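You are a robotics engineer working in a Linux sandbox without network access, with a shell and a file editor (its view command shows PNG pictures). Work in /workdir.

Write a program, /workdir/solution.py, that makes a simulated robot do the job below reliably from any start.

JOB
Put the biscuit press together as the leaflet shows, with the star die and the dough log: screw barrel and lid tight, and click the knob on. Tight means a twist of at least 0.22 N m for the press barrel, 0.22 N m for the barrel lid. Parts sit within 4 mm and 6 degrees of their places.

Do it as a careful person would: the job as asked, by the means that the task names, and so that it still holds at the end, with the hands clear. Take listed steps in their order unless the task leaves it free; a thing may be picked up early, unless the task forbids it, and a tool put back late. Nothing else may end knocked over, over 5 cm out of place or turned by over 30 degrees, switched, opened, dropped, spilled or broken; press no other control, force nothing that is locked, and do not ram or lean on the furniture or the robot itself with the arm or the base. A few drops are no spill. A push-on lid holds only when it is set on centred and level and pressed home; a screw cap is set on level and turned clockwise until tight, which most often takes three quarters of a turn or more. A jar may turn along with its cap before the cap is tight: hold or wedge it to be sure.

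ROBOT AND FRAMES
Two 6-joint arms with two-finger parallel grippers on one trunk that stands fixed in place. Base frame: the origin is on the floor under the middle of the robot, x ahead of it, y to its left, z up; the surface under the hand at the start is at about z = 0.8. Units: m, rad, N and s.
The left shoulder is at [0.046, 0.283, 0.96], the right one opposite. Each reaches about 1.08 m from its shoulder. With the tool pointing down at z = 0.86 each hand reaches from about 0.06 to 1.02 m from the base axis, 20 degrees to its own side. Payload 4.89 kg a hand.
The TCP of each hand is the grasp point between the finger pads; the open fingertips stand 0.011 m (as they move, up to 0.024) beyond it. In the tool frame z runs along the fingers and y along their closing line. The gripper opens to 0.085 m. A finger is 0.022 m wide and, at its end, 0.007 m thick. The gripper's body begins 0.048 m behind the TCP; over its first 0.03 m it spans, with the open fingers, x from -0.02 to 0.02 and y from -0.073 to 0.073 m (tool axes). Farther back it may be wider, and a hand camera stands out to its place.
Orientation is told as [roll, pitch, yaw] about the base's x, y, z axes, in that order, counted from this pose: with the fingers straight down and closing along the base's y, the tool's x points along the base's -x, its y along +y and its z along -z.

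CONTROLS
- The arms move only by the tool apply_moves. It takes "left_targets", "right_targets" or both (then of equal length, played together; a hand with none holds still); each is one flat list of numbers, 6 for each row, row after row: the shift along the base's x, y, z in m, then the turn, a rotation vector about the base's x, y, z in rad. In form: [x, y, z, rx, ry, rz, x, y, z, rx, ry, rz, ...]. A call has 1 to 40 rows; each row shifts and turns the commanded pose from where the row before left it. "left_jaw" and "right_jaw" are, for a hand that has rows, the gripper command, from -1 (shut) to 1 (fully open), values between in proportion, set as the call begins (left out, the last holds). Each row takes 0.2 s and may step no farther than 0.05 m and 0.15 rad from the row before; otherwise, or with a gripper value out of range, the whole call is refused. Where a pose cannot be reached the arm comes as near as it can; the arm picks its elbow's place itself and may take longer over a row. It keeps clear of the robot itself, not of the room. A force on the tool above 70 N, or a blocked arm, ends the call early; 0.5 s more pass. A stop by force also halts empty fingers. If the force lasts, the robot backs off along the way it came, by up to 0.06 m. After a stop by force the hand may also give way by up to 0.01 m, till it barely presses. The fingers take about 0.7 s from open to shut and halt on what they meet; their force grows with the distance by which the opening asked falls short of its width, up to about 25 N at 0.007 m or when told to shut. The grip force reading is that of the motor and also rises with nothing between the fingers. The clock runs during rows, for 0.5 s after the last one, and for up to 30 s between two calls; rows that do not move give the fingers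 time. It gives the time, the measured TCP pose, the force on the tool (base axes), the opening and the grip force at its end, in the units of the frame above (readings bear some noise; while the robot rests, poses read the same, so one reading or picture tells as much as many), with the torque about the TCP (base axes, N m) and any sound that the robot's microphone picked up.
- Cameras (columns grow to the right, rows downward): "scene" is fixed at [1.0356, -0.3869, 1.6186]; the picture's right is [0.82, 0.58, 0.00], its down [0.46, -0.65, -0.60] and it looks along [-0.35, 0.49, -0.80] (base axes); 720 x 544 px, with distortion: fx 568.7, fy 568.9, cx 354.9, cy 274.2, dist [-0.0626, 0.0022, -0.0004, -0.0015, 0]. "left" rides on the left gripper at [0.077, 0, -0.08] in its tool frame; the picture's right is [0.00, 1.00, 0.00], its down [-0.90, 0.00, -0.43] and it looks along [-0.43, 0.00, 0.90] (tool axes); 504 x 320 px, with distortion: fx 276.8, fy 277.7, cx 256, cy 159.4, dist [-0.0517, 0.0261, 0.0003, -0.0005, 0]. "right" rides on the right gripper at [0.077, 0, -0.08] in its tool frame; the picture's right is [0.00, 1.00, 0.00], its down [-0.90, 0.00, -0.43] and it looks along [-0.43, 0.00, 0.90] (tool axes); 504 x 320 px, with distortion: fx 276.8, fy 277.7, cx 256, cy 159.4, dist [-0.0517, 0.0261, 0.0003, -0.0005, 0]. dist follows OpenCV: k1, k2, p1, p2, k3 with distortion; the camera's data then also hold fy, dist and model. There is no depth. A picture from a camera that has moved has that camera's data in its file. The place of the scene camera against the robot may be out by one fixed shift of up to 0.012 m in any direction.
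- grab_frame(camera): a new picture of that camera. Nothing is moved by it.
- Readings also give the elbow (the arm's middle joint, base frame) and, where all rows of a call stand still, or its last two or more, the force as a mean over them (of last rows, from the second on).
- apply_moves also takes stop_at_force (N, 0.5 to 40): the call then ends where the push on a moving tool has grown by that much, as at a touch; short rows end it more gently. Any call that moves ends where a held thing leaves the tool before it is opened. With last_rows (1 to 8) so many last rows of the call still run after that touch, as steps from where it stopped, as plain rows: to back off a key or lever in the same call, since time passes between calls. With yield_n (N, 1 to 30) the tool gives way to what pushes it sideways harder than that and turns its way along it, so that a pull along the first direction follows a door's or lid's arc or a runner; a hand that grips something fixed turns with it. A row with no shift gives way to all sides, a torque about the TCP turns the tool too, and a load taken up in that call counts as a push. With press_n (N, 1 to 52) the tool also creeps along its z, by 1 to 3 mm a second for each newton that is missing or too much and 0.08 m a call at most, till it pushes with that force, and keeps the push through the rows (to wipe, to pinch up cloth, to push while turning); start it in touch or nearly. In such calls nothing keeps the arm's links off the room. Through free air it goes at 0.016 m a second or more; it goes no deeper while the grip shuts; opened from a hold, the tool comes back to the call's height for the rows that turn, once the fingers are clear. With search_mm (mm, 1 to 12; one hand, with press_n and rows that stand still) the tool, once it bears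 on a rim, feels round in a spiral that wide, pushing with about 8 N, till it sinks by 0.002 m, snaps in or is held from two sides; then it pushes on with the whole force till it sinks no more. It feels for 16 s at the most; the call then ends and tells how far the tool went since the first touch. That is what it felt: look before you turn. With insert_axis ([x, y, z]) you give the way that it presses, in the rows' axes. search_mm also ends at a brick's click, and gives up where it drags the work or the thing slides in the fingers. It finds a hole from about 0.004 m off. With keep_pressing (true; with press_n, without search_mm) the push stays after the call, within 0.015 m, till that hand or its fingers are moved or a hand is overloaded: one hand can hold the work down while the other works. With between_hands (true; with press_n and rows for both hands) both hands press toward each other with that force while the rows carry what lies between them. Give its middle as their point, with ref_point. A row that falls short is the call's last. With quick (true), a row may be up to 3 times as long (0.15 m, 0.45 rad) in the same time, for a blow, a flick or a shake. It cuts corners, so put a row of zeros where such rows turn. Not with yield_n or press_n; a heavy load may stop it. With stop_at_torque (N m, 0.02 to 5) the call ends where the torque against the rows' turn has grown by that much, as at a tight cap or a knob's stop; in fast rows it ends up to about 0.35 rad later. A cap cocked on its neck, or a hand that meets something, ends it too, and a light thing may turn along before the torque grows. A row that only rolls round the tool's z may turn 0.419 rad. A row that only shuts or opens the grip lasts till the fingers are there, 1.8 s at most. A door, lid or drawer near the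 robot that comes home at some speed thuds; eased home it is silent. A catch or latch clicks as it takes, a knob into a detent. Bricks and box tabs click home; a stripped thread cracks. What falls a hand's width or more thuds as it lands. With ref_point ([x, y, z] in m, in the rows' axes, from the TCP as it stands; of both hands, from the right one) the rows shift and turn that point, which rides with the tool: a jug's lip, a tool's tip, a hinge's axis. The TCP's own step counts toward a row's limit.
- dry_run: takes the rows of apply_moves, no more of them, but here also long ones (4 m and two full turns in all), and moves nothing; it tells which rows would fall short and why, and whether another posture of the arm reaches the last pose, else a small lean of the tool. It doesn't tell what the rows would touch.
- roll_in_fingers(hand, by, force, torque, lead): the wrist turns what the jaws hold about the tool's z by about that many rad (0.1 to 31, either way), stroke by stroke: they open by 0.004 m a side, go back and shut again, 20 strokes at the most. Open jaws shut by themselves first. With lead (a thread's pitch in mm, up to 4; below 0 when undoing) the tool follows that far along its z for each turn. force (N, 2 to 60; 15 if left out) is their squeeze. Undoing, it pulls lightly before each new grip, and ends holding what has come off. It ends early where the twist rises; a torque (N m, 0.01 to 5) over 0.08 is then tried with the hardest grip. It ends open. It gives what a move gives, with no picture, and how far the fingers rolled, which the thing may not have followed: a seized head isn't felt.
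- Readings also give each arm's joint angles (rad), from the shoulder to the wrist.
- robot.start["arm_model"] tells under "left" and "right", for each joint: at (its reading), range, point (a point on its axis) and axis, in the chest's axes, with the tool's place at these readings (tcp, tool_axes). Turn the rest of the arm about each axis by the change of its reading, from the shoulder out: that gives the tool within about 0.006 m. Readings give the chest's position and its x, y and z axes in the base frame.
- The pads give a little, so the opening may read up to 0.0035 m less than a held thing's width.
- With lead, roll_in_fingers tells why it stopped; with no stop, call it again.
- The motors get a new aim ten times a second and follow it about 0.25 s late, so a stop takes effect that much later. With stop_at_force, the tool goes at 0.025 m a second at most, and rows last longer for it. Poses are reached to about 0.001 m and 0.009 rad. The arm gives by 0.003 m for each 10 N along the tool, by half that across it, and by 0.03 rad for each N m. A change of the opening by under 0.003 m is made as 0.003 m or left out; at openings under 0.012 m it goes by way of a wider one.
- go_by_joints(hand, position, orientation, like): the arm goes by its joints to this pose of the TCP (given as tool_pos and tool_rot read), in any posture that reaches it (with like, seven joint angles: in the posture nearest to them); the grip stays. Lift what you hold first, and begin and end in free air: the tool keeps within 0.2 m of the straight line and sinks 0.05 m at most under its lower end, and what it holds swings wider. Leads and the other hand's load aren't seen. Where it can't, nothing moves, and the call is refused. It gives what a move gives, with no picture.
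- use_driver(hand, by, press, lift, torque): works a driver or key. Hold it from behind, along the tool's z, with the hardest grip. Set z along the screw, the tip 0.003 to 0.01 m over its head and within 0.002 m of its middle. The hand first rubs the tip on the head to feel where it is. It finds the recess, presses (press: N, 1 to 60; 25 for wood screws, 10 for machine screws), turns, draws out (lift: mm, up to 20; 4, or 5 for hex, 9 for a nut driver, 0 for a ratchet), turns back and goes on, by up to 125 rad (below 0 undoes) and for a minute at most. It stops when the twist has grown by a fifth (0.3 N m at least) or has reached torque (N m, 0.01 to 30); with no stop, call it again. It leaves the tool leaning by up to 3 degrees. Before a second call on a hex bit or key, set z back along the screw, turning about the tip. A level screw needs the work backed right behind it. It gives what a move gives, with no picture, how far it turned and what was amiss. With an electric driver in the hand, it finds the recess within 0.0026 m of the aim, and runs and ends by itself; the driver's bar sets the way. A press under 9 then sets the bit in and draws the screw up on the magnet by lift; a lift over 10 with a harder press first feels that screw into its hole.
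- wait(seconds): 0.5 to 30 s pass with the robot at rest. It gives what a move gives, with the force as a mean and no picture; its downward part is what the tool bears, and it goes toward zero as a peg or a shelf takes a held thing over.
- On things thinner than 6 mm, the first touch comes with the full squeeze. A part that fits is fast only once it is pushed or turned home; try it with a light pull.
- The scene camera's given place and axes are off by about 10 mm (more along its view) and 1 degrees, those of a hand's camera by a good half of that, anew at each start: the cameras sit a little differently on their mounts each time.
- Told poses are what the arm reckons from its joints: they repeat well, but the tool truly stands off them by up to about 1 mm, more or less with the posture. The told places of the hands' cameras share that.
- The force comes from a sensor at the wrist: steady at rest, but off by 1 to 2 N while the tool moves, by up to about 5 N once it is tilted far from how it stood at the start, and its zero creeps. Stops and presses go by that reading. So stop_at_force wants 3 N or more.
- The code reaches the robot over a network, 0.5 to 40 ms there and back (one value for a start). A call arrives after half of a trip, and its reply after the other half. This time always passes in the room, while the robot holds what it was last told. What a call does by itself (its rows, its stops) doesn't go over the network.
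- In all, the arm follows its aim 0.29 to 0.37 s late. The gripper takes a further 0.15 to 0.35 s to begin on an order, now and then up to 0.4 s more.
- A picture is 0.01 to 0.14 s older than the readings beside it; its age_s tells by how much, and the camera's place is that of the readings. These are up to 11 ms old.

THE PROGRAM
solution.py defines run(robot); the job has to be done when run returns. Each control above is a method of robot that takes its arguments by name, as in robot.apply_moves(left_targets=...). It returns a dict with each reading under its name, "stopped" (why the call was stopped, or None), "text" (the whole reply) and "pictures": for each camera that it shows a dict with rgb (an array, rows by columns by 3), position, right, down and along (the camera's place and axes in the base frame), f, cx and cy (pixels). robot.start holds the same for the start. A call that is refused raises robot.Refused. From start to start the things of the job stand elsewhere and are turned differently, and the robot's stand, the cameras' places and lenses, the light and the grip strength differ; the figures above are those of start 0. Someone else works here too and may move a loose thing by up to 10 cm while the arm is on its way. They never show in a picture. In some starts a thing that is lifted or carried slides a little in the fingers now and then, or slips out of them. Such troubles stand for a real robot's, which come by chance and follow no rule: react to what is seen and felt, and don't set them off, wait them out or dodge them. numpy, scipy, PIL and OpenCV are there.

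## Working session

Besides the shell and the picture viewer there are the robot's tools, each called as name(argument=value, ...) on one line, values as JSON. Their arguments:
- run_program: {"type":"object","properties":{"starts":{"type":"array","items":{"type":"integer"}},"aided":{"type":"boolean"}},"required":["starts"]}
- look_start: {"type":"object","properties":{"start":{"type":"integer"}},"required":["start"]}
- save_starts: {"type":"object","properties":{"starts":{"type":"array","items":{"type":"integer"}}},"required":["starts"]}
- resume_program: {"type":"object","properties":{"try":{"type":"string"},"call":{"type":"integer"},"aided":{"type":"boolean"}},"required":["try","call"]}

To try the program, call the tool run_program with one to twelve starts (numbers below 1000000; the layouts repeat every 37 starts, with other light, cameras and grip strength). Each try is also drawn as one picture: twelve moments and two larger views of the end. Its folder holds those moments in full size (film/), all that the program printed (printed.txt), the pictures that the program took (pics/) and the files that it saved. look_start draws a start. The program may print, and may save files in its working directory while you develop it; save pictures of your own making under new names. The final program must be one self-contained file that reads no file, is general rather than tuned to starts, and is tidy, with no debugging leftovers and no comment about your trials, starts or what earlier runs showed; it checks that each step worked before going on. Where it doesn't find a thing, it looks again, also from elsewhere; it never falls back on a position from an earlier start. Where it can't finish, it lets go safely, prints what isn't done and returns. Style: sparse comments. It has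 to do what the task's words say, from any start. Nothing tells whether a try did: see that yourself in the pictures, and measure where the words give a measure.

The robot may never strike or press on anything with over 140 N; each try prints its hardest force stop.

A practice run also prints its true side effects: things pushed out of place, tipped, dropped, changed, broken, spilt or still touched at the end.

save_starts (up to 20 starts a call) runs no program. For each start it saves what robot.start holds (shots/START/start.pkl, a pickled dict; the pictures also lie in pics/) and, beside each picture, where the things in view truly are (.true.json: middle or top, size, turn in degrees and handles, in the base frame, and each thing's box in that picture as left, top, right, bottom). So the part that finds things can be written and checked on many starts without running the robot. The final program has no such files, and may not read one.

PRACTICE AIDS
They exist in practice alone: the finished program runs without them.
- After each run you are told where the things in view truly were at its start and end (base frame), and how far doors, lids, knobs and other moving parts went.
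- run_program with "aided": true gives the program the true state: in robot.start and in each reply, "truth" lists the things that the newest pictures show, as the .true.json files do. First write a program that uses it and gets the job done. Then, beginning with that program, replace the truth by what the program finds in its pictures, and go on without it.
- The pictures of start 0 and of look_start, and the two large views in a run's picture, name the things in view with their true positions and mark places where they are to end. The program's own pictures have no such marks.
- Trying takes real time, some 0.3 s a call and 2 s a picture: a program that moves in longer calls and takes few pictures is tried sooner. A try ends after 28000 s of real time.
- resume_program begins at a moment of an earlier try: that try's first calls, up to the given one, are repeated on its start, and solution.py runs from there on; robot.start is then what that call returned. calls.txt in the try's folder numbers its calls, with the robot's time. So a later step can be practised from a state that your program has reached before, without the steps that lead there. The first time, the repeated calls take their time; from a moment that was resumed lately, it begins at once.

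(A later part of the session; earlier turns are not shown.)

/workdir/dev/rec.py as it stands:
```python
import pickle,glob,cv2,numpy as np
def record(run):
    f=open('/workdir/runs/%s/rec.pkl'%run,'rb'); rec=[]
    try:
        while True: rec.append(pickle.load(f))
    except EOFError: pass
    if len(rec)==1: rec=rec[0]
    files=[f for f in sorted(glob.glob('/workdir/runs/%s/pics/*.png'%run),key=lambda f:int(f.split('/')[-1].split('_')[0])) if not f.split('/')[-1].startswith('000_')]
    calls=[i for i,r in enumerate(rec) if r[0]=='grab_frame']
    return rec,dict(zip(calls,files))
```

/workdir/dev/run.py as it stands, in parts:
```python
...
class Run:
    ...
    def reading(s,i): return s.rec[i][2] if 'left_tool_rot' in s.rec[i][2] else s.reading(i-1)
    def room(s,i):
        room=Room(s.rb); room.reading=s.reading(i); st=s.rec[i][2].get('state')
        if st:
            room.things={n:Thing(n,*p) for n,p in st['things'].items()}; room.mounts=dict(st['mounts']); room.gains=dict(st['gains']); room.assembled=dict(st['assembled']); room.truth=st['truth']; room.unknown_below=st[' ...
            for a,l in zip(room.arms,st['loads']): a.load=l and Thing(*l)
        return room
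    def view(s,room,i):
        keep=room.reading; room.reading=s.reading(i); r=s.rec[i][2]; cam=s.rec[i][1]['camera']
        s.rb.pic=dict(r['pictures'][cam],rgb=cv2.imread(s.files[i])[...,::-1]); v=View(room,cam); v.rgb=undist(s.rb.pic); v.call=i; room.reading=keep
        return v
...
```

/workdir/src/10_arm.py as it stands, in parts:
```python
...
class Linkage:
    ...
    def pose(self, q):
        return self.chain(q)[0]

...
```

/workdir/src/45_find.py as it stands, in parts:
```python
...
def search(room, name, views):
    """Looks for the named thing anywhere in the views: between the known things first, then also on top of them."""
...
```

```bash
cd /workdir; cat src/00_head.py src/50_motion.py
```

```text
"""Assembles the biscuit press: die, barrel, dough log, piston, lid, collar, knob."""
from contextlib import suppress
from dataclasses import dataclass
from functools import cache
from itertools import product

import cv2
import numpy as np
from scipy import ndimage, sparse
from scipy.spatial.transform import Rotation

X, Y, Z = np.eye(3)
TOOL_DOWN = np.diag([-1.0, 1.0, -1.0])
TABLE = 0.8
MM = 0.001


class Trouble(Exception):
    """A step went wrong in a way that a new look and another try may mend."""


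class Moved(Trouble):
    """A part is not where it was last seen."""


def unit(v):
    v = np.asarray(v, float)
    return v / np.maximum(np.linalg.norm(v, axis=-1, keepdims=True), 1e-12)


def spin(rotvec):
    return Rotation.from_rotvec(rotvec).as_matrix()


def frame(rot=np.eye(3), pos=(0, 0, 0)):
    rot, pos = np.asarray(rot), np.asarray(pos)
    pose = np.zeros(np.broadcast_shapes(rot.shape[:-2], pos.shape[:-1]) + (4, 4))
    pose[..., :3, :3], pose[..., :3, 3], pose[..., 3, 3] = rot, pos, 1
    return pose


def inv(pose):
    return np.linalg.inv(pose)


def carry(pose, points):
    return points @ np.swapaxes(pose[..., :3, :3], -1, -2) + pose[..., None, :3, 3]


def shifted(pose, offset):
    return frame(pos=offset) @ pose


def nudged(pose, step):
    """The pose after a shift and a turn about its own origin, both in base axes."""
    return frame(spin(step[3:]) @ pose[:3, :3], pose[:3, 3] + step[:3])


def difference(a, b):
    turn = Rotation.from_matrix(b[:3, :3] @ a[:3, :3].T).as_rotvec()
    return np.r_[b[:3, 3] - a[:3, 3], turn]


def angle(a, b):
    return np.arccos(np.clip(np.sum(unit(a) * unit(b), -1), -1, 1))


def heading(yaw):
    return np.stack([np.cos(yaw), np.sin(yaw), np.zeros_like(yaw)], -1)


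def turn_between(a, b):
    axis = np.cross(a, b)
    if np.linalg.norm(axis) < 1e-9:
        axis = np.cross(a, X if abs(a[0]) < 0.9 else Y)
    return spin(unit(axis) * angle(a, b))


def along(axis, pos):
    return frame(turn_between(Z, unit(axis)), pos)


# ---------------------------------------------------------------- moving

SIDE_LIMIT = 0.78
NEAR_EDGE = 0.25
FAR = 0.04
MARGIN = 0.018
TALLEST_THING = 0.27
LEVERS = np.array([0.9, 0.9, 0.6, 0.3, 0.3, 0.1])
DETOURS = ((0, 0, 0), (0.05, 0, 0), (0, 0, 0.06), (0.1, 0.01, 0), (0.17, 0.04, 0), (0.04, 0, 0.12), (0.25, 0.08, 0),
           (0.12, 0.08, 0), (0.33, 0.15, 0))  # up, toward the shoulder, back along the tool


class Room:
    """The robot's latest readings and all that is known to stand on the table."""

    def __init__(self, robot):
        self.robot, self.reading = robot, robot.start
        self.arms = [Arm(self, "left", -1), Arm(self, "right", 1)]
        self.mounts = {name: np.eye(4) for name in ("left", "right", "scene")}
        self.gains, self.things, self.clutter = {}, {}, None
        self.assembled, self.mistaken = {}, []
        self.dough_gap = 0.0362
        self.leeway = 0.0
        self.unknown_below = TABLE + TALLEST_THING

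    def call(self, control, **arguments):
        self.reading = getattr(self.robot, control)(**arguments)
        return self.reading

    def clearance(self, spheres, ignore=(), snug=()):
        """Least distance of each set of spheres from everything, up to FAR. Fingertips may come nearer to what is snug."""
        centres, radii = spheres[..., :3], spheres[..., 3]
        allowance = (radii < 2.5 * MM) * 0.008
        height = centres[..., 2] - self.unknown_below + allowance * ("board" in snug)
        free = np.minimum(height, FAR + radii if self.clutter is None else self.clutter.distance(centres) + self.leeway)
        free = np.minimum(np.maximum(free, NEAR_EDGE - centres[..., 0]), SIDE_LIMIT - np.abs(centres[..., 1]))
        for thing in self.things.values():
            if thing.name not in ignore:
                corners = carry(thing.pose, thing.shape.corners)
                near = np.maximum(corners.min(0) - centres, centres - corners.max(0)).max(-1) < radii + FAR
                loose = thing.name in LOOSE_THINGS and thing.name not in self.assembled
                extra = allowance[near] * (thing.name in snug) + self.leeway * loose
                free[near] = np.minimum(free[near], thing.distance(centres[near]) + extra)
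        return np.minimum((free - radii).min(-1), FAR)

    def in_sight(self, lines):
        leaflet = self.things.get("leaflet")
        return leaflet is None or leaflet.distance(lines[..., :3]).min(-1) > 0.025


class Arm:
    def __init__(self, room, name, sign):
        self.room, self.name = room, name
        self.linkage = Linkage(room.reading["arm_model"][name], np.array(room.reading["chest position"]), sign)
        self.load, self.trail = None, []

    def read(self, key):
        return np.array(self.room.reading[f"{self.name}_{key}"])

    @property
    def pose(self):
        return frame(Rotation.from_euler("xyz", self.read("tool_rot")).as_matrix() @ TOOL_DOWN, self.read("tool_pos"))

    @property
    def joints(self):
        return np.delete(self.read("joint angles"), 2)

    @property
    def gap(self):
        return float(self.read("finger_gap"))

    @property
    def other(self):
        return self.room.arms[self is self.room.arms[0]]

    def hand(self, pose, gap=None, load=None):
        spheres = hand_spheres(self.gap if gap is None else gap)
        if load is not None:
            corners = carry(load.pose, load.shape.corners[::3])
            spheres = np.r_[spheres, np.c_[corners, np.zeros(len(corners))]]
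        return carry_spheres(pose, spheres)

    def bulk(self, q):
        return np.concatenate([carry_spheres(self.linkage.pose(q), HAND_BULK), self.linkage.spheres(q)], -2)

    def clearance(self, q, gap=None, load=None, ignore=(), snug=()):
        """Least distance from the table's things and from the robot itself, for each set of joint angles."""
        bulk = self.bulk(q)
        hand, links = bulk[..., :len(HAND_BULK), :], bulk[..., len(HAND_BULK):, :]
        spheres = np.concatenate([self.hand(self.linkage.pose(q), gap, load), links], -2)
        return np.min([self.room.clearance(spheres, ignore, snug), self.other.distance(spheres, bulk),
                       apart(hand, links[..., :OWN_FAR_LINKS, :]) - 0.01], 0)

    def distance(self, spheres, bulk):
        """How far the other arm is from this one; hand against hand is reckoned finely where they come close."""
        mine = self.bulk(self.joints)
        free = apart(bulk, mine) - 0.02
        close = free < FAR + 0.08 * bool(self.load)
        links = mine[len(HAND_BULK):]
        free[close] = np.minimum(apart(spheres[close], self.hand(self.pose, load=self.load)), apart(bulk[close], links) - 0.02)
        return free

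    def route(self, goal, gap, margin):
        """Joint angles at the corners of a free way to the goal pose, or None."""
        vias = []
        for pose in self.pose, goal:
            inward, back = unit((self.linkage.base - pose[:3, 3]) * (1, 1, 0)), -pose[:3, 2]
            vias.append(self.linkage.solve(np.array([shifted(pose, np.dot(offset, (Z, inward, back))) for offset in DETOURS])))
        vias[0][0] = self.joints
        ends = np.array([vias[0][0], vias[1][0]])
        if np.isnan(ends).any():
            return None
        at_ends = self.clearance(ends, gap, self.load) - 2 * MM

        @cache
        def free(a, b):
            """Near its ends a way may be as tight as they are; farther off it has to keep the full margin."""
            a, b = vias[a[0]][a[1]], vias[b[0]][b[1]]
            if np.isnan(a + b).any():
                return False
            path = np.linspace(a, b, 2 + int(np.abs(b - a) @ LEVERS / 0.012))
            gone = np.linalg.norm((path[:, None] - ends) * LEVERS, axis=-1)
            needed = np.minimum((at_ends + 0.2 * np.maximum(gone - 0.07, 0)).min(1), margin)
            return all(np.all(self.clearance(path[k::4], gap, self.load) >= needed[k::4]) for k in (0, 2, 1, 3) if k < len(path))

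        for i, j in sorted(product(range(len(DETOURS)), repeat=2), key=sum):
            if free((0, 0), (0, i)) and free((1, j), (1, 0)) and free((0, i), (1, j)):
                return [ends[0], vias[0][i], vias[1][j], ends[1]]
        return None

    def travel(self, goal, gap=None, margins=(MARGIN, MARGIN / 3)):
        """Goes to the pose around everything known; tells whether there was a way."""
        corners = next(filter(None, (self.route(goal, max(gap or 0, self.gap), margin) for margin in margins)), None)
        if corners is None:
            return False
        self.trail.append(self.pose)
        poses = []
        for a, b in zip(corners, corners[1:]):
            if not np.array_equal(a, b):
                fine = self.linkage.pose(np.linspace(a, b, 60))
                steps = np.array([difference(p, n) for p, n in zip(fine, fine[1:])])
                count = np.maximum(np.linalg.norm(steps[:, :3], axis=1) / 0.04, np.linalg.norm(steps[:, 3:], axis=1) / 0.125).max() * 59
                poses += [*self.linkage.pose(np.linspace(a, b, 2 + int(count))[1:]), fine[-1]]
        poses.append(goal)
        for first in range(0, len(poses), 40):
            reply = self.follow(poses[first:first + 40], gap)
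            if reply["stopped"]:
                raise Trouble(f"the {self.name} arm was stopped on its way: {reply['stopped']}")
        return True

    def follow(self, poses, gap=None, **options):
        """Moves through the poses. Where the load is felt to shift but is still there, it goes on."""
        if gap is not None:
            options[f"{self.name}_jaw"] = float(np.clip(2 * gap / OPEN - 1, -1, 1))
        for _ in range(3):
            rows = [difference(a, b) for a, b in zip([self.pose, *poses], poses)]
            reply = self.room.call("apply_moves", **{f"{self.name}_targets": np.ravel(rows).tolist()}, **options)
            shift_felt = "left the tool" in (reply["stopped"] or "")
            for arm in self.room.arms:
                if arm.load and (arm.load.name != "log" or shift_felt):
                    arm.check_load()
            if not (self.load and shift_felt):
                break
            poses = poses[np.argmin([np.linalg.norm(difference(self.pose, pose)) for pose in poses]):]
        return reply

    def check_load(self):
        """The jaws shut when a hard part is gone; dough has to be looked at."""
        held = self.carried
        if held.name == "log":
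            view, core = self.look(), held.foot + held.axis * held.shape.height * np.linspace(0.6, 0.95, 8)[:, None]
            there = view.tint(held.shape.colour, view.project(core)).mean() > 0.55
        else:
            there = self.gap > GRIPS[held.name].width - 0.005
        if not there:
            self.load = None
            raise Trouble(f"the {held.name} has slipped out of the fingers")

    def slide(self, goal, step=0.02, gap=None, **options):
        """A straight move."""
        start = self.pose
        way = difference(start, goal)
        count = min(39, 1 + int(max(np.linalg.norm(way[:3]) / step, np.linalg.norm(way[3:]) / 0.12)))
        return self.follow([nudged(start, way * (i + 1) / count) for i in range(count)] + [goal], gap, **options)

    def set_jaws(self, gap):
        return self.follow([self.pose] * 2, gap)

    def rise(self, height):
        if self.pose[2, 3] < height:
            self.slide(shifted(self.pose, Z * (height - self.pose[2, 3])), 0.03)

    def park(self):
        """Goes to the resting place, if need be by the poses it came through."""
        home = frame(TOOL_DOWN, (0.36, -0.46 * self.linkage.sign, TABLE + 0.44))
        trail = self.trail[-4:]
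        while np.linalg.norm(difference(self.pose, home)) > 0.02 and not self.travel(home):
            if not trail:
                raise Trouble(f"the {self.name} arm finds no way to its resting place")
            self.travel(trail.pop())
        self.trail = []

    def look(self):
        return View(self.room, self.name)

    @property
    def carried(self):
        return Thing(self.load.name, self.pose @ self.load.pose)

    def hides(self, points, eyes):
        """The share of the points that this hand hides from each eye."""
        spheres = self.hand(self.pose)
        toward, offsets = unit(eyes[:, None] - points), spheres[:, :3] - points[:, None]
        ahead = np.maximum(np.einsum("epj,psj->eps", toward, offsets), 0)
        return np.any(np.sum(offsets ** 2, -1) - ahead ** 2 < (spheres[:, 3] + 0.002) ** 2, -1).mean(-1)

    def look_around(self, point, distance, count, seen=(), elevations=(50, 65, 80)):
        """Views of the point from sides as different as the arm can manage."""
        grid = np.array(list(product(np.radians(range(0, 360, 20)), np.radians(elevations),
                                     np.radians((-90, -45, 0, 45, 90)), (1, 1.2, 1.5))))
        azimuth, elevation, roll, scale = grid.T
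        outward = heading(azimuth) * np.cos(elevation)[:, None] + Z * np.sin(elevation)[:, None]
        right = heading(azimuth - np.pi / 2)
        axes = np.stack([right, np.cross(-outward, right), -outward], -1) @ spin(Z * roll[:, None])
        eyes = point + outward * (distance * scale)[:, None]
        poses = frame(axes, eyes) @ inv(CAMERA_MOUNT)
        q = self.linkage.solve(poses)
        tilt = angle(poses[:, :3, 2], -Z)
        usable = np.flatnonzero((q[:, 4] > 0.3) & (tilt < 1.7 - np.radians(min(elevations))))
        sight = np.moveaxis(beads(point + outward[usable] * 0.07, eyes[usable], 0, 14), 0, 1)
        usable = usable[self.room.in_sight(sight) & (self.room.clearance(self.hand(poses[usable])[:, ::3]) > 0.015)]
        cost = 1.5 * (scale - 1) + 0.5 * tilt + 0.6 * np.abs(elevation - elevation.mean())
        if self.other.load:
            held = self.other.carried
            points = carry(held.pose, held.shape.corners[::len(held.shape.corners) // 24 | 1])
            cost[usable] += 4 * self.other.hides(points, eyes[usable])
        views, sides = [], [unit(view.eye - point) for view in seen]
        widest = 1.3 if self.other.load else 0.8
        while len(views) < count and len(usable):
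            novelty = np.min([np.minimum(angle(outward[usable], side), widest) for side in sides], 0) if sides else 0
            best = usable[np.argmin(cost[usable] - 2 * novelty + 0.06 * np.abs(q[usable] - self.joints).sum(1))]
            usable = usable[usable != best]
            if self.clearance(q[[best]])[0] > MARGIN and self.travel(poses[best], margins=[MARGIN]):
                views.append(self.look())
                sides.append(outward[best])
        return views
```

```bash
cd /workdir; cat src/45_find.py src/40_fit.py; sed -n 1,45p src/60_grasp.py
```

```text
# ---------------------------------------------------------------- finding things

CELL = 0.005
GRID = np.stack(np.meshgrid(np.arange(0.25, 1.15, CELL), np.arange(-0.65, 0.7, CELL), [TABLE], indexing="ij"), -1)[:, :, 0]
BOARD_TOP = TABLE + SHAPES["board"].height
TWO_ENDED = ("die", "flower die", "ribbon die", "log", "collar")
LOOSE_THINGS = ("flower die", "die", "collar", "lid", "knob", "ribbon die", "piston", "barrel", "log")
FOUND = 0.2


def colour_plans(views, colour, heights, known=()):
    """How much of a colour the views show at each place of some level planes, leaving out what is known."""
    points = GRID[:, :, None] + (np.array(heights)[:, None] - TABLE) * Z
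    total, count = np.zeros((2,) + points.shape[:3])
    for view in views:
        pixels = view.project(points)
        seen = view.sample(view.past(known), pixels)
        total += seen * view.tint(colour, pixels)
        count += seen
    return total / (count + 0.5) * (count >= min(3, len(views)))


def blobs(views, name, known, raised):
    """Places where the views agree on a blob of the thing's colour and size, best first."""
    shape = SHAPES[name]
    size = shape.radius / CELL
    heights = BOARD_TOP + raised + np.array({"stand": [0.012], "barrel": [0.025, 0.045]}.get(name, [0.0, 0.012, 0.024]))
    plans = ndimage.gaussian_filter(colour_plans(views, shape.colour, heights, known), (size / 2, size / 2, 0))
    response = plans - ndimage.grey_opening(plans, (int(3 * size) | 1, int(3 * size) | 1, 1))
    best = response.max(-1)
    peaks = np.nonzero((best == ndimage.maximum_filter(best, int(2 * size) | 1)) & (best > 0.15))
    places = GRID[peaks] + Z * (heights[response.argmax(-1)[peaks], None] - TABLE)
    return places[np.argsort(-best[peaks])]


def floor_under(room, name, point):
    """The height of the first surface that the named thing would meet on its way down from the point."""
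    heights = np.arange(TABLE, max(point[2], BOARD_TOP) + 0.004, 0.2 * MM)
    line = point * (1, 1, 0) + heights[:, None] * Z
    inside = np.any([thing.distance(line) < 0.1 * MM for thing in room.things.values() if thing.name != name], 0)
    return heights[inside].max(initial=TABLE)


def nearest_views(views, point, count):
    showing = [view for view in views if view.sees(point[None])[0]]
    return sorted(showing, key=lambda view: np.linalg.norm(view.eye - point) / view.focal[0])[:count]


def guesses(room, name, place):
    """Ways in which the thing may be standing or lying at a place."""
    shape, floor = SHAPES[name], floor_under(room, name, place)
    if name == "stand":
        return [frame(spin(Z * yaw), (*place[:2], floor)) for yaw in np.arange(6) * np.pi / 6]
    ends = [Z] if name in TWO_ENDED or name == "piston" else [Z, -Z]
    sides = heading(np.arange(4 if name in TWO_ENDED else 8) * np.pi / 4)
    leaning = unit(heading(np.arange(6) * np.pi / 3) + 2 * Z) if name == "piston" else []
    lead = 0.006 if name == "piston" else shape.middle[2]
    return [along(axis, np.r_[place[:2], floor + (lead if axis[2] else shape.radius)] - axis * lead)
            for axis in [*ends, *sides, *leaning]]


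def settle(room, thing, views):
    """Refines a pose, and sets the thing exactly level where it seems to stand on a level surface."""
    others = room.things.values()
    fit(thing, views, FINE, LOOSE, others)
    if thing.name in TWO_ENDED and thing.axis[2] < 0:
        thing.pose = along(-thing.axis, thing.foot + thing.axis * thing.shape.height)
    thing.score = agreement(thing, views, others)
    if abs(thing.axis[2]) > np.cos(0.2):
        up = Z * np.sign(thing.axis[2])
        floor = floor_under(room, thing.name, np.r_[thing.middle[:2], thing.middle[2] - thing.shape.middle[2] + 0.003])
        foot = np.r_[thing.middle[:2], floor + thing.shape.height * (up[2] < 0)]
        level = fit(Thing(thing.name, frame(turn_between(thing.axis, up) @ thing.pose[:3, :3], foot)), views, FINE[1:], FLAT, others)
        level.score = agreement(level, views, others)
        if level.score > 0.88 * thing.score or abs(thing.axis[2]) > np.cos(0.1) and abs(level.middle[2] - thing.middle[2]) < 0.004:
            level.score = max(level.score, thing.score)
            return level
    return thing


def identify(room, name, place, views, hint=None):
    """The best fit of the named thing near a place."""
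    views = nearest_views(views, place, 5)
    slack = FLAT if name == "stand" else LOOSE
    tries = [fit(Thing(name, pose), views[:4], ROUGH + FINE[:1], slack) for pose in guesses(room, name, place)]
    if hint is not None:
        tries.append(fit(Thing(name, hint), views, FINE[:2], slack, room.things.values()))
    tries.sort(key=lambda thing: -agreement(thing, views[:4]))
    tries = [settle(room, thing, views) for thing in tries[:3]]
    sides = np.array([view.eye - place for view in views]).reshape(-1, 3)
    spread = angle(sides[:, None], sides).max(initial=0)
    for thing in tries:
        thing.score *= resting(room, thing) * min(1, spread / 0.8)
    return max(tries, key=lambda thing: thing.score)


def gap_under(room, thing):
    corners = carry(thing.pose, thing.shape.corners)
    return min(corners[:, 2].min() - TABLE, *(other.distance(corners).min() for other in room.things.values()
                                              if other.name != thing.name))


def resting(room, thing):
    """1 where the thing touches what bears it, less where it would hover or be sunk in."""
    return float(np.exp(-(max(abs(gap_under(room, thing)) - 0.003, 0) / 0.005) ** 2))


def search(room, name, views):
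    """Looks for the named thing anywhere in the views: between the known things first, then also on top of them."""
    known = [thing for thing in room.things.values() if thing.name not in (name, "board")]
    alike = [thing for thing in known if thing.name == "leaflet" or thing.shape.colour == SHAPES[name].colour]
    best = Thing(name, np.eye(4))
    for masked, raised in (known, 0), (alike, 0.012):
        for place in blobs(views, name, masked, raised)[:2 if name == "stand" else 5]:
            thing = identify(room, name, place, views)
            if any(other.name == name and np.linalg.norm(other.middle - thing.middle) < 0.015 for other in room.mistaken):
                thing.score *= 0.6
            best = max(best, thing, key=lambda each: each.score)
        if best.score > 1.3 * FOUND or name not in STEPS:
            break
    return best


def find_board(views):
    plan = colour_plans(views, "blue", [BOARD_TOP])[..., 0] > 0.35
    labels, count = ndimage.label(ndimage.binary_opening(plan, iterations=2))
    cells = labels == 1 + np.argmax(np.bincount(labels.ravel(), minlength=2)[1:])
    if cells.sum() * CELL ** 2 < 0.04:
        return None
    centre, size, yaw = cv2.minAreaRect(np.float32(GRID[cells][:, :2]))
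    yaw = np.radians((yaw + 90 * (size[0] > size[1]) + 90) % 180 - 90)
    return Thing("board", frame(spin(Z * yaw), (*centre, TABLE)))


def find_leaflet(room, views):
    """The leaflet stands between the robot and the board."""
    board = room.things["board"]
    tries = [fit(Thing("leaflet", board.pose @ frame(pos=(x, y, 0))), views, ROUGH + FINE, FLAT)
             for x, y in product((-0.15, -0.18, -0.21, -0.25), (-0.05, 0, 0.05))]
    for thing in tries:
        thing.score = agreement(thing, views)
    return max(tries, key=lambda thing: thing.score)


class Clutter:
    """Whatever else stands on the table: the space that no view has shown to be empty."""
    LEVELS = np.arange(0.0175, 0.13, CELL)
    TALLEST = {"brown": 0.0, "blue": 0.012, "tan": 0.05}

    def __init__(self):
        self.voxels = np.float32(GRID[:, :, None] + self.LEVELS[:, None] * Z)
        self.empty = np.zeros(self.voxels.shape[:3], bool)

    def carve(self, views, things):
        for view in views:
            headroom = np.zeros(view.open.shape, np.float32)
            for colour, height in self.TALLEST.items():
                headroom[(view.colours[colour] > 180) & (view.open > 0)] = 1 - height
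            headroom = cv2.erode(headroom, np.ones((3, 3), np.uint8))
            for k, level in enumerate(self.LEVELS):
                self.empty[:, :, k] |= view.sample(headroom, view.project(self.voxels[:, :, k])) > 1 - level
        for thing in things:
            if thing.name != "board":
                near = np.linalg.norm((GRID - thing.middle)[..., :2], axis=-1) < thing.shape.reach + 0.02
                self.empty[near] |= np.logical_or.accumulate(thing.distance(self.voxels[near]) < 0.011, -1)
        solid = np.logical_and.accumulate(~self.empty, -1)
        solid = ndimage.binary_opening(solid, np.ones((2, 2, 1), bool))
        inside, outside = ndimage.distance_transform_edt(solid), ndimage.distance_transform_edt(~solid)
        self.table = np.float32(np.where(solid, 0.5 - inside, outside - 0.5) * CELL)

    def distance(self, points):
        index = np.moveaxis((points - self.voxels[0, 0, 0]) / CELL, -1, 0)
        above = np.maximum(points[..., 2] - self.voxels[0, 0, -1, 2], 0)
        beside = ndimage.map_coordinates(self.table, index, order=1, mode="nearest")
        return np.where(above > 0, np.hypot(np.maximum(beside, 0), above), beside)


# ---------------------------------------------------------------- fitting shapes to pictures

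LOOSE = np.array([0.03, 0.03, 0.02, 0.6, 0.6, 0.6])
FLAT = np.array([0.03, 0.03, 1e-5, 1e-4, 1e-4, 0.6])
SIGHTED = np.array([0.003, 0.003, 1e-5, 1e-4, 1e-4, 0.02])
SEATED = np.array([0.003, 0.003, 0.004, 0.05, 0.05, 0.001])
HELD = np.array([0.005, 0.002, 0.005, 0.01, 0.15, 0.01])
SHAKEN = np.array([0.001, 0.001, 0.001, 0.002, 0.002, 0.002])
ROUGH, FINE = (28, 20, 14, 9, 6), (4, 3, 2, 2)


def robust_step(rows, offsets, weights, slack, drift):
    """Least squares that shrugs off wrong matches, with a spring toward where each unknown began."""
    step = np.zeros(len(slack))
    for width in 0.75, 0.4, 0.25:
        weighted = rows.T * (4 * weights / (1 + ((offsets - rows @ step) / width) ** 2))
        step = np.linalg.solve(weighted @ rows + np.diag(slack ** -2.0), weighted @ offsets - drift / slack ** 2)
    return step


def fit(thing, views, reaches, slack=LOOSE, others=(), axes=np.eye(3), riders=()):
    """Moves the thing until its edges lie on those in the pictures; slack is its freedom along and about the axes."""
    drift = np.zeros(6)
    for reach in reaches:
        seen = filter(None, (view.edges(each, others, reach > FINE[0]) for view in views for each in (thing, *riders)))
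        found = [(edges.points, *edges.pull(reach)) for edges in seen]
        if not found:
            break
        points, rates, offsets, weights = map(np.concatenate, zip(*found))
        middle = thing.middle
        step = robust_step(np.c_[rates @ axes, np.cross(points - middle, rates) @ axes], offsets, weights, slack, drift)
        drift += step
        for each in thing, *riders:
            each.pose = frame(spin(axes @ step[3:]), middle + axes @ step[:3]) @ shifted(each.pose, -middle)
    return thing


def agreement(thing, views, others=()):
    """From 0 to 1: how well the pictures bear out the thing's edges and colour where it is thought to be."""
    sharp, coloured = [], []
    for edges in filter(None, (view.edges(thing, others) for view in views)):
        offsets, weights = edges.search(2)
        sharp.append(weights * np.exp(-(offsets / 1.2) ** 2))
        inside, outside = edges.tint((-2.5, 2.5))[edges.outline].T
        coloured.append(inside * (1 - 0.7 * outside))
    if not sharp or len(np.concatenate(coloured)) < 15:
        return 0.0
    return float(np.concatenate(sharp).mean() * np.sqrt(np.concatenate(coloured).mean()))


def register(view, anchors, others):
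    """Corrects the place of one view's camera so that the anchors appear where they are held to be."""
    twins = [Thing(anchor.name, anchor.pose) for anchor in anchors]
    others = [thing for thing in others if thing not in anchors] + twins
    fit(twins[0], [view], FINE + FINE, SHAKEN, others, riders=twins[1:])
    score = max(agreement(twin, [view], others) for twin in twins)
    view.told = anchors[0].pose @ inv(twins[0].pose) @ view.told
    return score


def calibrate(room, things, views, reaches):
    """Finds how the cameras sit on their mounts, along with the poses of things that stand flat."""
    cameras = list(room.mounts)
    slack = np.concatenate([[0.01] * 3 + [0.02] * 3] * len(cameras)
                           + [[0.0003] * 3 + [0.0005] * 3] * len(views) + [FLAT] * len(things))
    for reach in reaches:
        found = []
        for (v, view), (t, thing) in product(enumerate(views), enumerate(things)):
            edges = view.edges(thing, room.things.values(), reach > FINE[0])
            if edges:
                (rates, offsets, weights), points, rot = edges.pull(reach), edges.points, view.pose[:3, :3]
                rows = np.zeros((len(points), len(slack) // 6, 6))
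                rows[:, cameras.index(view.camera)] = -np.c_[rates @ rot, np.cross(points - view.eye, rates) @ rot]
                rows[:, len(cameras) + v] = rows[:, cameras.index(view.camera)]
                rows[:, t - len(things)] = np.c_[rates, np.cross(points - thing.foot, rates)]
                found.append((sparse.csr_array(rows.reshape(len(points), -1)), offsets, weights))
        if not found:
            return
        drift = np.zeros(len(slack))
        drift[:6 * len(cameras)] = np.ravel([difference(np.eye(4), room.mounts[camera]) for camera in cameras])
        rows, offsets, weights = zip(*found)
        steps = robust_step(sparse.vstack(rows), np.concatenate(offsets), np.concatenate(weights), slack, drift).reshape(-1, 6)
        for camera, step in zip(cameras, steps):
            room.mounts[camera] = room.mounts[camera] @ nudged(np.eye(4), step)
        for thing, step in zip(things, steps[-len(things):]):
            thing.pose = nudged(thing.pose, step)


# ---------------------------------------------------------------- choosing grasps

@dataclass
class Grip:
    """Where a part may be pinched across its axis. Heights along the axis and depths in the fingers are in mm."""
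    width: float
    band: tuple
    heights: tuple
    depths: tuple
    shifts: tuple = (0,)


GRIPS = {
    "die": Grip(0.046, (0, 12), (6,), (-1, 1, 2.8), (-6, -3, 0, 3, 6)),
    "barrel": Grip(0.049, (27, 88), (50, 62, 74), (8, 16)),
    "log": Grip(0.039, (2, 48), (25, 33, 41), (6, 11)),
    "piston": Grip(0.010, (12, 74), (24, 34, 46, 58, 69), (2, 6, 12), (-4, 0, 4)),
    "lid": Grip(0.058, (0, 16), (8,), (0, 2.5, 5), (-6, -3, 0, 3, 6)),
    "collar": Grip(0.0235, (0, 16), (8,), (0, 2.5, 5), (-6, -3, 0, 3, 6)),
    "knob": Grip(0.038, (16, 24.7), (20,), (2, 5, 8), (-4, 0, 4)),
}
SPINS = frame(spin(np.radians(np.arange(0, 360, 15))[:, None] * Z))


@dataclass
class Plan:
    cost: float = np.inf
    arm: Arm = None
    tool: np.ndarray = None
    opening: float = 0.0
    hold: np.ndarray = None
    lift: np.ndarray = None


@cache
def holds(name):
    """Poses that the part may have in the hand, and what each costs."""
    grip, poses, costs = GRIPS[name], [], []
    tip, spheres = tip_reach(grip.width), hand_spheres(grip.width + 0.008)
    band = np.arange(*grip.band, 0.5)[:, None] * Z * MM
    for lean, height, depth, shift in product(np.radians(range(-170, 181, 10)), grip.heights, grip.depths, grip.shifts):
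        rot = spin(Y * lean) @ TOOL_DOWN
        pose = frame(rot, (shift * MM, 0, tip - depth * MM) - rot[:, 2] * height * MM)
```

```bash
cd /workdir; cat dev/t10.py | head -50; python3 dev/t10.py '02[678]' 2>&1 | tail -70; cat dev/hooks.py
```

```text
from run import *
import os,sys
for d in sorted(glob.glob('/workdir/runs/%s_*'%sys.argv[1])):
    if not os.path.exists(d+'/rec.pkl'): continue
    try: R=Run(os.path.basename(d))
    except Exception: continue
    out=[]
    for i,(k,a,q) in enumerate(R.rec):
        if k=='wait':
            _,a1,q1=R.rec[i-1]; h='left' if 'left_jaw' in a1 else 'right'; ask=(a1[h+'_jaw']+1)*42.5; p=R.rec[i-2][2]
            out.append('%s%.1f>%.1f:%.1f/%.1f/%.1fN/%.1fs%s'%(h[0],p[h+'_finger_gap']*1e3,ask,q1[h+'_finger_gap']*1e3,q[h+'_finger_gap']*1e3,q[h+'_gripper_force'],q1['time']-p['time'],'L' if q1['stopped'] or q['stopped'] else ''))
    print(d[14:],*out)
026_start1 r42.1>36.8:37.1/37.1/1.0N/1.2s
026_start10
026_start11 r42.0>36.8:37.5/37.2/0.6N/1.5s l42.3>36.8:36.0/36.0/1.7N/1.2s
026_start12
026_start13
026_start3 r42.0>36.8:37.2/36.7/1.1N/3.0s
026_start4 r42.4>36.8:36.0/36.4/1.5N/1.5s
026_start5 r42.5>36.8:37.2/36.7/1.0N/2.2sL r40.8>35.8:36.5/36.5/1.0N/1.4s r41.3>35.8:36.0/36.0/1.4N/1.4s
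026_start6
026_start7 r42.3>36.8:36.0/36.0/1.6N/1.4s
026_start8 l42.0>36.8:37.2/37.2/0.3N/1.4s r42.4>36.8:36.0/36.0/1.4N/1.7s
026_start9
027_start6 l41.7>36.2:35.9/35.9/1.1N/1.5s l41.3>36.2:36.7/36.7/1.0N/1.3s l42.1>36.2:36.3/36.3/1.5N/1.3s
028_start12 l41.2>36.2:36.0/36.0/1.3N/1.3s
028_start15 r41.3>36.2:36.4/36.4/0.2N/1.9sL r40.0>35.0:35.5/35.5/1.1N/1.8sL r39.1>33.8:33.6/33.6/2.2N/1.5s
028_start16 r41.1>36.2:36.7/36.7/0.8N/1.4s r41.5>36.2:36.0/36.4/0.4N/2.0sL r40.5>35.0:35.7/35.7/0.7N/1.2s r40.5>35.0:35.4/35.4/0.9N/2.0sL r39.1>33.8:34.7/34.7/2.3N/2.1sL r37.7>32.6:33.3/33.3/4.0N/1.4s r38.1>32.6:33.3/33.3/0.9N/2.4sL r36.4>31.4:32.0/32.0/2.0N/1.3s
028_start17 r41.2>36.2:36.4/36.4/1.2N/1.1s
028_start18 r41.2>36.2:36.8/36.8/1.1N/1.1s r41.6>36.2:35.6/35.6/1.8N/1.5s
028_start19 l41.2>36.2:36.8/36.8/0.8N/1.3s l41.6>36.2:36.0/36.0/1.2N/1.1s
028_start20 r42.0>36.2:36.4/36.4/1.2N/1.2s
028_start34
028_start9 l41.2>36.2:36.0/36.0/1.2N/1.9sL l40.0>35.0:34.7/34.7/1.5N/1.5s
import pickle as _pickle, sys as _sys, time as _time, os as _os, traceback as _tb
_NAMES={'biscuit press stand':'stand','star die':'die','flower die':'flower die','ribbon die':'ribbon die','press barrel':'barrel','chilled dough log':'log','press piston':'piston','barrel lid':'lid','stop collar':'collar','press knob':'knob','small blue board':'board','press leaflet':'leaflet'}
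_S=dict(log=None,truth={},rec=[],depth=0,t=0,room=None)
def L(*a):
    if _S['log']: print('%6.1f'%_S['t'],' '*_S['depth'],*a,file=_S['log'])
def _r(v,k=1000,d=1): return str(np.round(np.asarray(v,float)*k,d).tolist()).replace(',','')
def _desc(t):
    if not isinstance(t,Thing): return repr(t)[:60]
    s='%s mid%s tilt%.1f sc%.2f'%(t.name,_r(t.middle),np.degrees(angle(t.axis,Z)),t.score)
    u=_S['truth'].get(t.name)
    if u:
        c=carry(t.pose,t.shape.corners)
        s+=' ERR%s ttilt%s'%(_r(np.r_[t.middle[:2],c[:,2].max()]-np.r_[u['centre'][:2],(u.get('foot_top_z') or [0,0])[1]]),u.get('tilt'))
    return s
class _Robot:
    def __init__(s,robot): s.r=robot; s.start=robot.start; s.Refused=robot.Refused; s.note(robot.start,'start',{})
    def note(s,r,k,a):
        for t in r.get('truth') or []:
            if t['name'] in _NAMES: _S['truth'][_NAMES[t['name']]]=t
        _S['t']=r.get('time',_S['t'])
        q={x:y for x,y in r.items() if x!='pictures'}; q['pictures']={c:{x:y for x,y in p.items() if x!='rgb'} for c,p in (r.get('pictures') or {}).items()}
        m=_S['room']
        if m: q['state']=dict(things={n:(t.pose,t.score) for n,t in m.things.items()},mounts=dict(m.mounts),gains=dict(m.gains),assembled=dict(m.assembled),loads=[a_.load and (a_.load.name,a_.load.pose) for a_ in m.arms],truth=dict(_S['truth']),unknown=m.unknown_below)
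        _S['rec'].append(k)
        if _S.get('file'): _pickle.dump((k,a,q),_S['file']); _S['file'].flush()
        if k in('apply_moves','roll_in_fingers'):
            h=a.get('hand') or ('left' if 'left_targets' in a else 'right')
            extra=[l[:90] for l in r['text'].split('\n') if l and not l.startswith(('left_','right_','chest','time','left joints','right joints','picture','stops so far','hardest press'))]
            o={x:(round(y,3) if isinstance(y,float) else y) for x,y in a.items() if not x.endswith('targets') and x!='hand'}
            L('.%d'%(len(_S['rec'])-1),h[0],len(a.get(h+'_targets',[]))//6,o or '',_r(r[h+'_tool_pos']),'F',_r(r[h+'_ft_force'],1),'g',_r(r[h+'_finger_gap']),extra or '')
        elif k=='grab_frame': L('.%d'%(len(_S['rec'])-1),'pic',a['camera'])
        return r
    def __getattr__(s,k):
        f=getattr(s.r,k)
        return lambda **a: s.note(f(**a),k,a)
def _wrap(owner,name,pre=None,post=None):
    f=owner[name] if isinstance(owner,dict) else getattr(owner,name)
    def g(*a,**k):
        if pre: L('>',name,pre(*a,**k)); _S['depth']+=1
        c=_time.process_time()
        try: r=f(*a,**k)
        except Trouble as e:
            if pre: L('!',name,e)
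            raise
        finally:
            if pre: _S['depth']-=1
        if post: L('<',name,post(r,*a,**k),'cpu%.1f'%(_time.process_time()-c))
        return r
    if isinstance(owner,dict): owner[name]=g
    else: setattr(owner,name,g)
_G=globals()
_init=Room.__init__
def _ri(self,robot): _init(self,robot); _S['room']=self
Room.__init__=_ri
_tilt=lambda p:'%.0f'%np.degrees(angle(p[:3,2],-Z))
_wrap(_G,'survey',lambda room:'',lambda r,room:''.join('\n          '+_desc(t) for t in room.things.values())+' yaw%.1f'%np.degrees(np.arctan2(*room.things['stand'].pose[1::-1,0])))
_wrap(_G,'assemble',lambda room,n:n)
_wrap(_G,'locate',lambda room,n:n,lambda r,*a:_desc(r))
_wrap(_G,'plan_move',None,lambda p,*a:'none' if p.arm is None else 'cost%.2f %s tilt%s open%.0f lean%.0f hold%s'%(p.cost,p.arm.name,_tilt(p.tool),p.opening*1000,np.degrees(np.arctan2(p.hold[0,2],-p.hold[2,2])),_r(p.hold[:3,3])))
_wrap(_G,'pick',lambda room,t,p:t.name,lambda r,room,t,p:'')
_wrap(_G,'set_down',lambda *a:'')
_wrap(_G,'insert',lambda *a:'')
_wrap(_G,'let_go',lambda room,arm,l:_desc(arm.carried)+' rel%s'%_r(arm.carried.foot-room.things['stand'].foot))
_wrap(_G,'stands_on_press',lambda room,n,h:n,lambda r,room,n,h:'%s %s | %s yaw%.1f'%(r,_S.get('seat'),_desc(room.things['stand']),np.degrees(np.arctan2(*room.things['stand'].pose[1::-1,0]))))
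_wrap(_G,'align',None,lambda r,*a:_r(r))
for _n in 'draw_out','screw','click','pinch_rod','press_knob': _wrap(_G,_n,lambda *a:'')
_wrap(_G,'find_mouth',None,lambda r,room,*a:_r(r[:2]-room.things['stand'].foot[:2])+' standERR'+_desc(room.things['stand']).split('ERR')[-1])
_wrap(_G,'watch',None,lambda r,arm,*v:'%d views '%len(r)+_desc(arm.carried)+' hold%s lean%.1f sc%.2f'%(_r(arm.load.foot),np.degrees(np.arctan2(arm.load.axis[0],-arm.load.axis[2])),arm.load.score))
_agree=agreement
def agreement(thing,views,others=()):
    a=_agree(thing,views,others); who=_sys._getframe(1)
    while who.f_code.co_name.startswith('<'): who=who.f_back
    if who.f_code.co_name in('pick','align','stands_on_press'): L('  =',who.f_code.co_name,_desc(thing),'agree%.2f'%a, 'rel'+_r(thing.foot-_S['room'].things['stand'].foot+thing.axis*thing.shape.middle[2]-Z*thing.shape.middle[2]) if who.f_code.co_name[0]=='s' else '')
    return a
_run=run
def run(robot):
    _S['log']=open(getattr(robot,'_logname',None) or 'log.txt','w',buffering=1)
    if 'arm_model' not in robot.start:
        robot.start['arm_model']=_pickle.load(open('/workdir/shots/%s/start.pkl'%(int(_os.getcwd().split('start')[-1].split('_')[0])%37),'rb'))['arm_model']
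    _S['file']=open('rec.pkl','wb')
    try: _run(_Robot(robot))
    except Exception: L(_tb.format_exc()); raise
    finally:
        L('cpu',_time.process_time())
        import resource; L('maxrss',resource.getrusage(0).ru_maxrss//1000)
```

```bash
cd /workdir; sed -n 60,167p src/30_view.py; cat dev/run.py; grep -n "log" src/20_shapes.py
```

```text
            margin = 0.012 if self.camera == "scene" else 0.0025
            for pixel, radius, z in zip(self.project(spheres[:, :3]), spheres[:, 3], depth):
                if z > 1.5 * radius + 0.02:
                    cv2.circle(mask, np.int32(pixel.round()), int((radius + margin) * self.focal[0] / z) + 1, 0, -1)
        return mask

    def past(self, things):
        mask = self.open.copy()
        for thing in things:
            points = carry(thing.pose, thing.shape.samples[thing.shape.crease, 0])
            points = points[(points - self.eye) @ self.pose[:3, 2] > 0.03]
            if len(points):
                cv2.fillConvexPoly(mask, cv2.convexHull(np.int32(self.project(points).round())), 0)
        return mask

    @property
    def pose(self):
        return self.told @ self.room.mounts[self.camera]

    @property
    def eye(self):
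        return self.pose[:3, 3]

    def project(self, points):
        pose = self.pose
        local = (points - pose[:3, 3]) @ pose[:3, :3]
        return np.clip(local[..., :2] / np.maximum(local[..., 2:], 1e-6), -9, 9) * self.focal + self.centre

    def sample(self, image, pixels):
        grid = np.float32(pixels).reshape(len(pixels), -1, 2)
        return cv2.remap(image, grid, None, cv2.INTER_LINEAR).reshape(pixels.shape[:-1] + image.shape[2:])

    def tint(self, colour, pixels):
        return self.sample(self.colours[colour], pixels) / 255

    def sees(self, points):
        return self.sample(self.open, self.project(points)) > 0

    def hidden(self, points, things):
        sight = unit(self.eye - points)
        hidden = np.zeros(len(points), bool)
        for thing in things:
            miss = np.linalg.norm(np.cross(thing.middle - points, sight), axis=1)
            near = np.flatnonzero(~hidden & (miss < thing.shape.reach))
            if len(near):
                hidden[near] = thing.distance(points[near, None] + MARCH[:, None] * sight[near, None]).min(1) < -0.3 * MM
        return hidden

    def edges(self, thing, others=(), rough=False):
        """The thing's edges as this view shows them (rough: a few samples of the outline), or None."""
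        shape = thing.shape
        toward = (self.eye - thing.foot) @ thing.pose[:3, :3] - shape.samples[:, 0]
        facing = np.einsum("nkj,nj->kn", shape.samples[:, 2:], toward) > 0
        outline = facing[0] != facing[1]
        shown = np.flatnonzero(outline if rough else outline | shape.crease & facing[0])
        shown = shown[::1 + rough * (len(shown) // 100)]
        shown = shown[self.sees(carry(thing.pose, shape.samples[shown, 0]))]
        blockers = [thing, *(other for other in others if other.name != thing.name)]
        shown = shown[~self.hidden(carry(thing.pose, shape.samples[shown, 0]), blockers)]
        return Edges(self, thing, shape.samples[shown], outline[shown], rough) if len(shown) > 5 else None


class Edges:
    """Samples of a thing's edges in one view, and the search for them across their direction."""

    def __init__(self, view, thing, samples, outline, rough):
        self.view, self.outline, self.rough = view, outline, rough
        self.colour, self.size = thing.shape.colour, thing.shape.reach
        self.points = carry(thing.pose, samples[:, 0])
        self.pixels = view.project(self.points)
        moves = (view.project(self.points[:, None] + 1e-5 * np.eye(3)) - self.pixels[:, None]) / 1e-5
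        rot = thing.pose[:3, :3]
        across = unit(np.einsum("nj,njk->nk", samples[:, 1] @ rot.T, moves))[:, ::-1] * (1, -1)
        outward = np.einsum("nj,njk,nk->n", (samples[:, 2] + samples[:, 3]) @ rot.T, moves, across)
        self.across = across * np.where(outward < 0, -1, 1)[:, None]
        self.rates = np.einsum("njk,nk->nj", moves, self.across)

    def beside(self, steps):
        return self.pixels[:, None] + np.array(steps)[:, None] * self.across[:, None]

    def tint(self, steps):
        return self.view.tint(self.colour, self.beside(steps))

    def search(self, reach):
        """How far off the best edge within so many pixels lies, and how much to trust it."""
        step = max(0.5, reach / 16)
        steps = np.arange(-reach - 2 * step, reach + 2.1 * step, step)
        if self.rough:
            strength = clear = 15 * np.maximum(self.tint(steps - 3 * step) - self.tint(steps + 3 * step), 0)
        else:
            gx, gy = (self.view.sample(slope, self.beside(steps)) / 32 for slope in self.view.slopes)
            nx, ny = self.across.T[:, :, None, None]
            strength = np.linalg.norm(gx * nx + gy * ny, axis=-1)
            clear = np.maximum(strength - 2 * np.linalg.norm(gx * ny - gy * nx, axis=-1), 0)
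        here, before, after = strength[:, 2:-2], strength[:, :-4], strength[:, 4:]
        peak = (here >= strength[:, 1:-3]) & (here > strength[:, 3:-1])
        quality = peak * (clear * self.view.sample(self.view.open, self.beside(steps)))[:, 2:-2]
        best = np.arange(len(here)), np.argmax(np.sqrt(quality) * np.exp(-(steps[2:-2] / reach) ** 2), 1)
        bend = np.maximum(2 * here[best] - before[best] - after[best], 1e-3)
        offsets = steps[2:-2][best[1]] + step * np.clip((after[best] - before[best]) / bend, -1, 1)
        return offsets, quality[best] ** 2 / (quality[best] ** 2 + 16)

    def pull(self, reach):
        """Rates, offsets and weights in units of the reach, which is in pixels or, where rough, in mm."""
        if self.rough:
            reach = max(4.0, min(reach * MM, self.size) * np.linalg.norm(self.rates, axis=1).mean())
        offsets, weights = self.search(reach)
        return self.rates / reach, offsets / reach, weights
"""R=Run('018_start2'); room=R.room(call); v=R.view(room,call)"""
from data import *
from rec import record
class Run:
    def __init__(s,name): s.rec,s.files=record(name); s.rb=Fake(); s.rb.start=s.rec[0][2]
    def reading(s,i): return s.rec[i][2] if 'left_tool_rot' in s.rec[i][2] else s.reading(i-1)
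    def room(s,i):
        room=Room(s.rb); room.reading=s.reading(i); st=s.rec[i][2].get('state')
        if st:
            room.things={n:Thing(n,*p) for n,p in st['things'].items()}; room.mounts=dict(st['mounts']); room.gains=dict(st['gains']); room.assembled=dict(st['assembled']); room.truth=st['truth']; room.unknown_below=st['unknown']
            for a,l in zip(room.arms,st['loads']): a.load=l and Thing(*l)
        return room
    def view(s,room,i):
        keep=room.reading; room.reading=s.reading(i); r=s.rec[i][2]; cam=s.rec[i][1]['camera']
        s.rb.pic=dict(r['pictures'][cam],rgb=cv2.imread(s.files[i])[...,::-1]); v=View(room,cam); v.rgb=undist(s.rb.pic); v.call=i; room.reading=keep
        return v
    def cluttered(s,i):
        """room at call i with the clutter carved from the first survey's views and the last three"""
        room=s.room(i); pics=[k for k in sorted(s.files) if k<=i]
        n=next((j for j,k in enumerate(pics) if s.rec[k][2]['state']['unknown']<.801),len(pics))
        room.clutter=Clutter(); first=s.room(pics[min(n,len(pics)-1)]).things
        room.clutter.carve([s.view(room,k) for k in pics[:n]],first.values())
        room.clutter.carve([s.view(room,k) for k in pics[-3:]],room.things.values())
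        return room
87:    "log": Shape("tan", Turned([(0, 0), (17.5, 0), (19.5, 2), (19.5, 48.4), (17.5, 50.4), (0, 50.4)])),
```

```bash
cd /workdir/dev; cat > t11.py <<'E'
from run import *
import os,sys
def width(arm,thing,view,others):
    edges=view.edges(thing,others)
    if not edges: return np.nan,0,0
    offsets,weights=edges.search(5)
    side=(edges.points-thing.middle)@arm.pose[:3,1]
    mm=offsets/np.abs(edges.rates@arm.pose[:3,1])
    out=[mm[edges.outline&(s*side>0.018)&(weights>0.3)] for s in (-1,1)]
    return 39+1000*sum(np.median(o) if len(o) else np.nan for o in out),len(out[0]),len(out[1])
tiles=[]
for d in sorted(glob.glob('/workdir/runs/%s_*'%sys.argv[1])):
    if not os.path.exists(d+'/rec.pkl'): continue
    try: R=Run(os.path.basename(d))
    except Exception: continue
    out=[];last=None
    for i,(k,a,q) in enumerate(R.rec):
        if k=='wait':
            _,a1,q1=R.rec[i-1]; h='left' if 'left_jaw' in a1 else 'right'; ask=(a1[h+'_jaw']+1)*42.5
            c=max(j for j in R.files if j<i)
            if c!=last:
                last=c; room=R.room(i); v=R.view(room,c); room.reading=R.reading(c); arm=room.arms[h=='right']; t=room.things['log']
                out.append('[%d w%.1f n%d,%d]'%(c,*width(arm,t,v,room.things.values())))
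                tiles.append(cv2.resize(v.rgb[60:260,156:356],(200,200)))
            out.append('%.1f:%.1f/%.1fN%s'%(ask,q[h+'_finger_gap']*1e3,q[h+'_gripper_force'],'L' if q1['stopped'] or q['stopped'] else ''))
    if out: print(d[14:],*out)
tiles+= [tiles[0]*0]*(-len(tiles)%7)
cv2.imwrite('../view/a.jpg',np.vstack([np.hstack(tiles[k:k+7]) for k in range(0,len(tiles),7)])[...,::-1])
E
python3 t11.py '02[678]'
```

```text
026_start1 [184 w39.3 n15,16] 36.8:37.1/1.0N
026_start11 [192 w39.4 n14,14] 36.8:37.2/0.6N [274 w39.3 n16,16] 36.8:36.0/1.7N
026_start3 [191 w39.0 n16,16] 36.8:36.7/1.1N
026_start4 [190 w39.5 n16,15] 36.8:36.4/1.5N
026_start5 [208 w39.3 n17,17] 36.8:36.7/1.0NL 35.8:36.5/1.0N 35.8:36.0/1.4N
026_start7 [204 w39.4 n16,16] 36.8:36.0/1.6N
026_start8 [184 w39.3 n17,16] 36.8:37.2/0.3N [259 w39.6 n17,17] 36.8:36.0/1.4N
027_start6 [240 w39.1 n4,17] 36.2:35.9/1.1N [304 w39.0 n16,16] 36.2:36.7/1.0N 36.2:36.3/1.5N
028_start12 [158 w39.2 n16,15] 36.2:36.0/1.3N
028_start15 [422 w39.4 n16,16] 36.2:36.4/0.2NL 35.0:35.5/1.1NL 33.8:33.6/2.2N
028_start16 [208 w39.2 n15,16] 36.2:36.7/0.8N 36.2:36.4/0.4NL 35.0:35.7/0.7N 35.0:35.4/0.9NL [290 w38.9 n16,16] 33.8:34.7/2.3NL 32.6:33.3/4.0N 32.6:33.3/0.9NL 31.4:32.0/2.0N
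028_start17 [261 w39.2 n16,16] 36.2:36.4/1.2N
028_start18 [190 w39.2 n16,16] 36.2:36.8/1.1N 36.2:35.6/1.8N
028_start19 [203 w39.0 n16,14] 36.2:36.8/0.8N 36.2:36.0/1.2N
028_start20 [159 w39.6 n14,15] 36.2:36.4/1.2N
028_start9 [196 w39.2 n17,17] 36.2:36.0/1.2NL 35.0:34.7/1.5N
```

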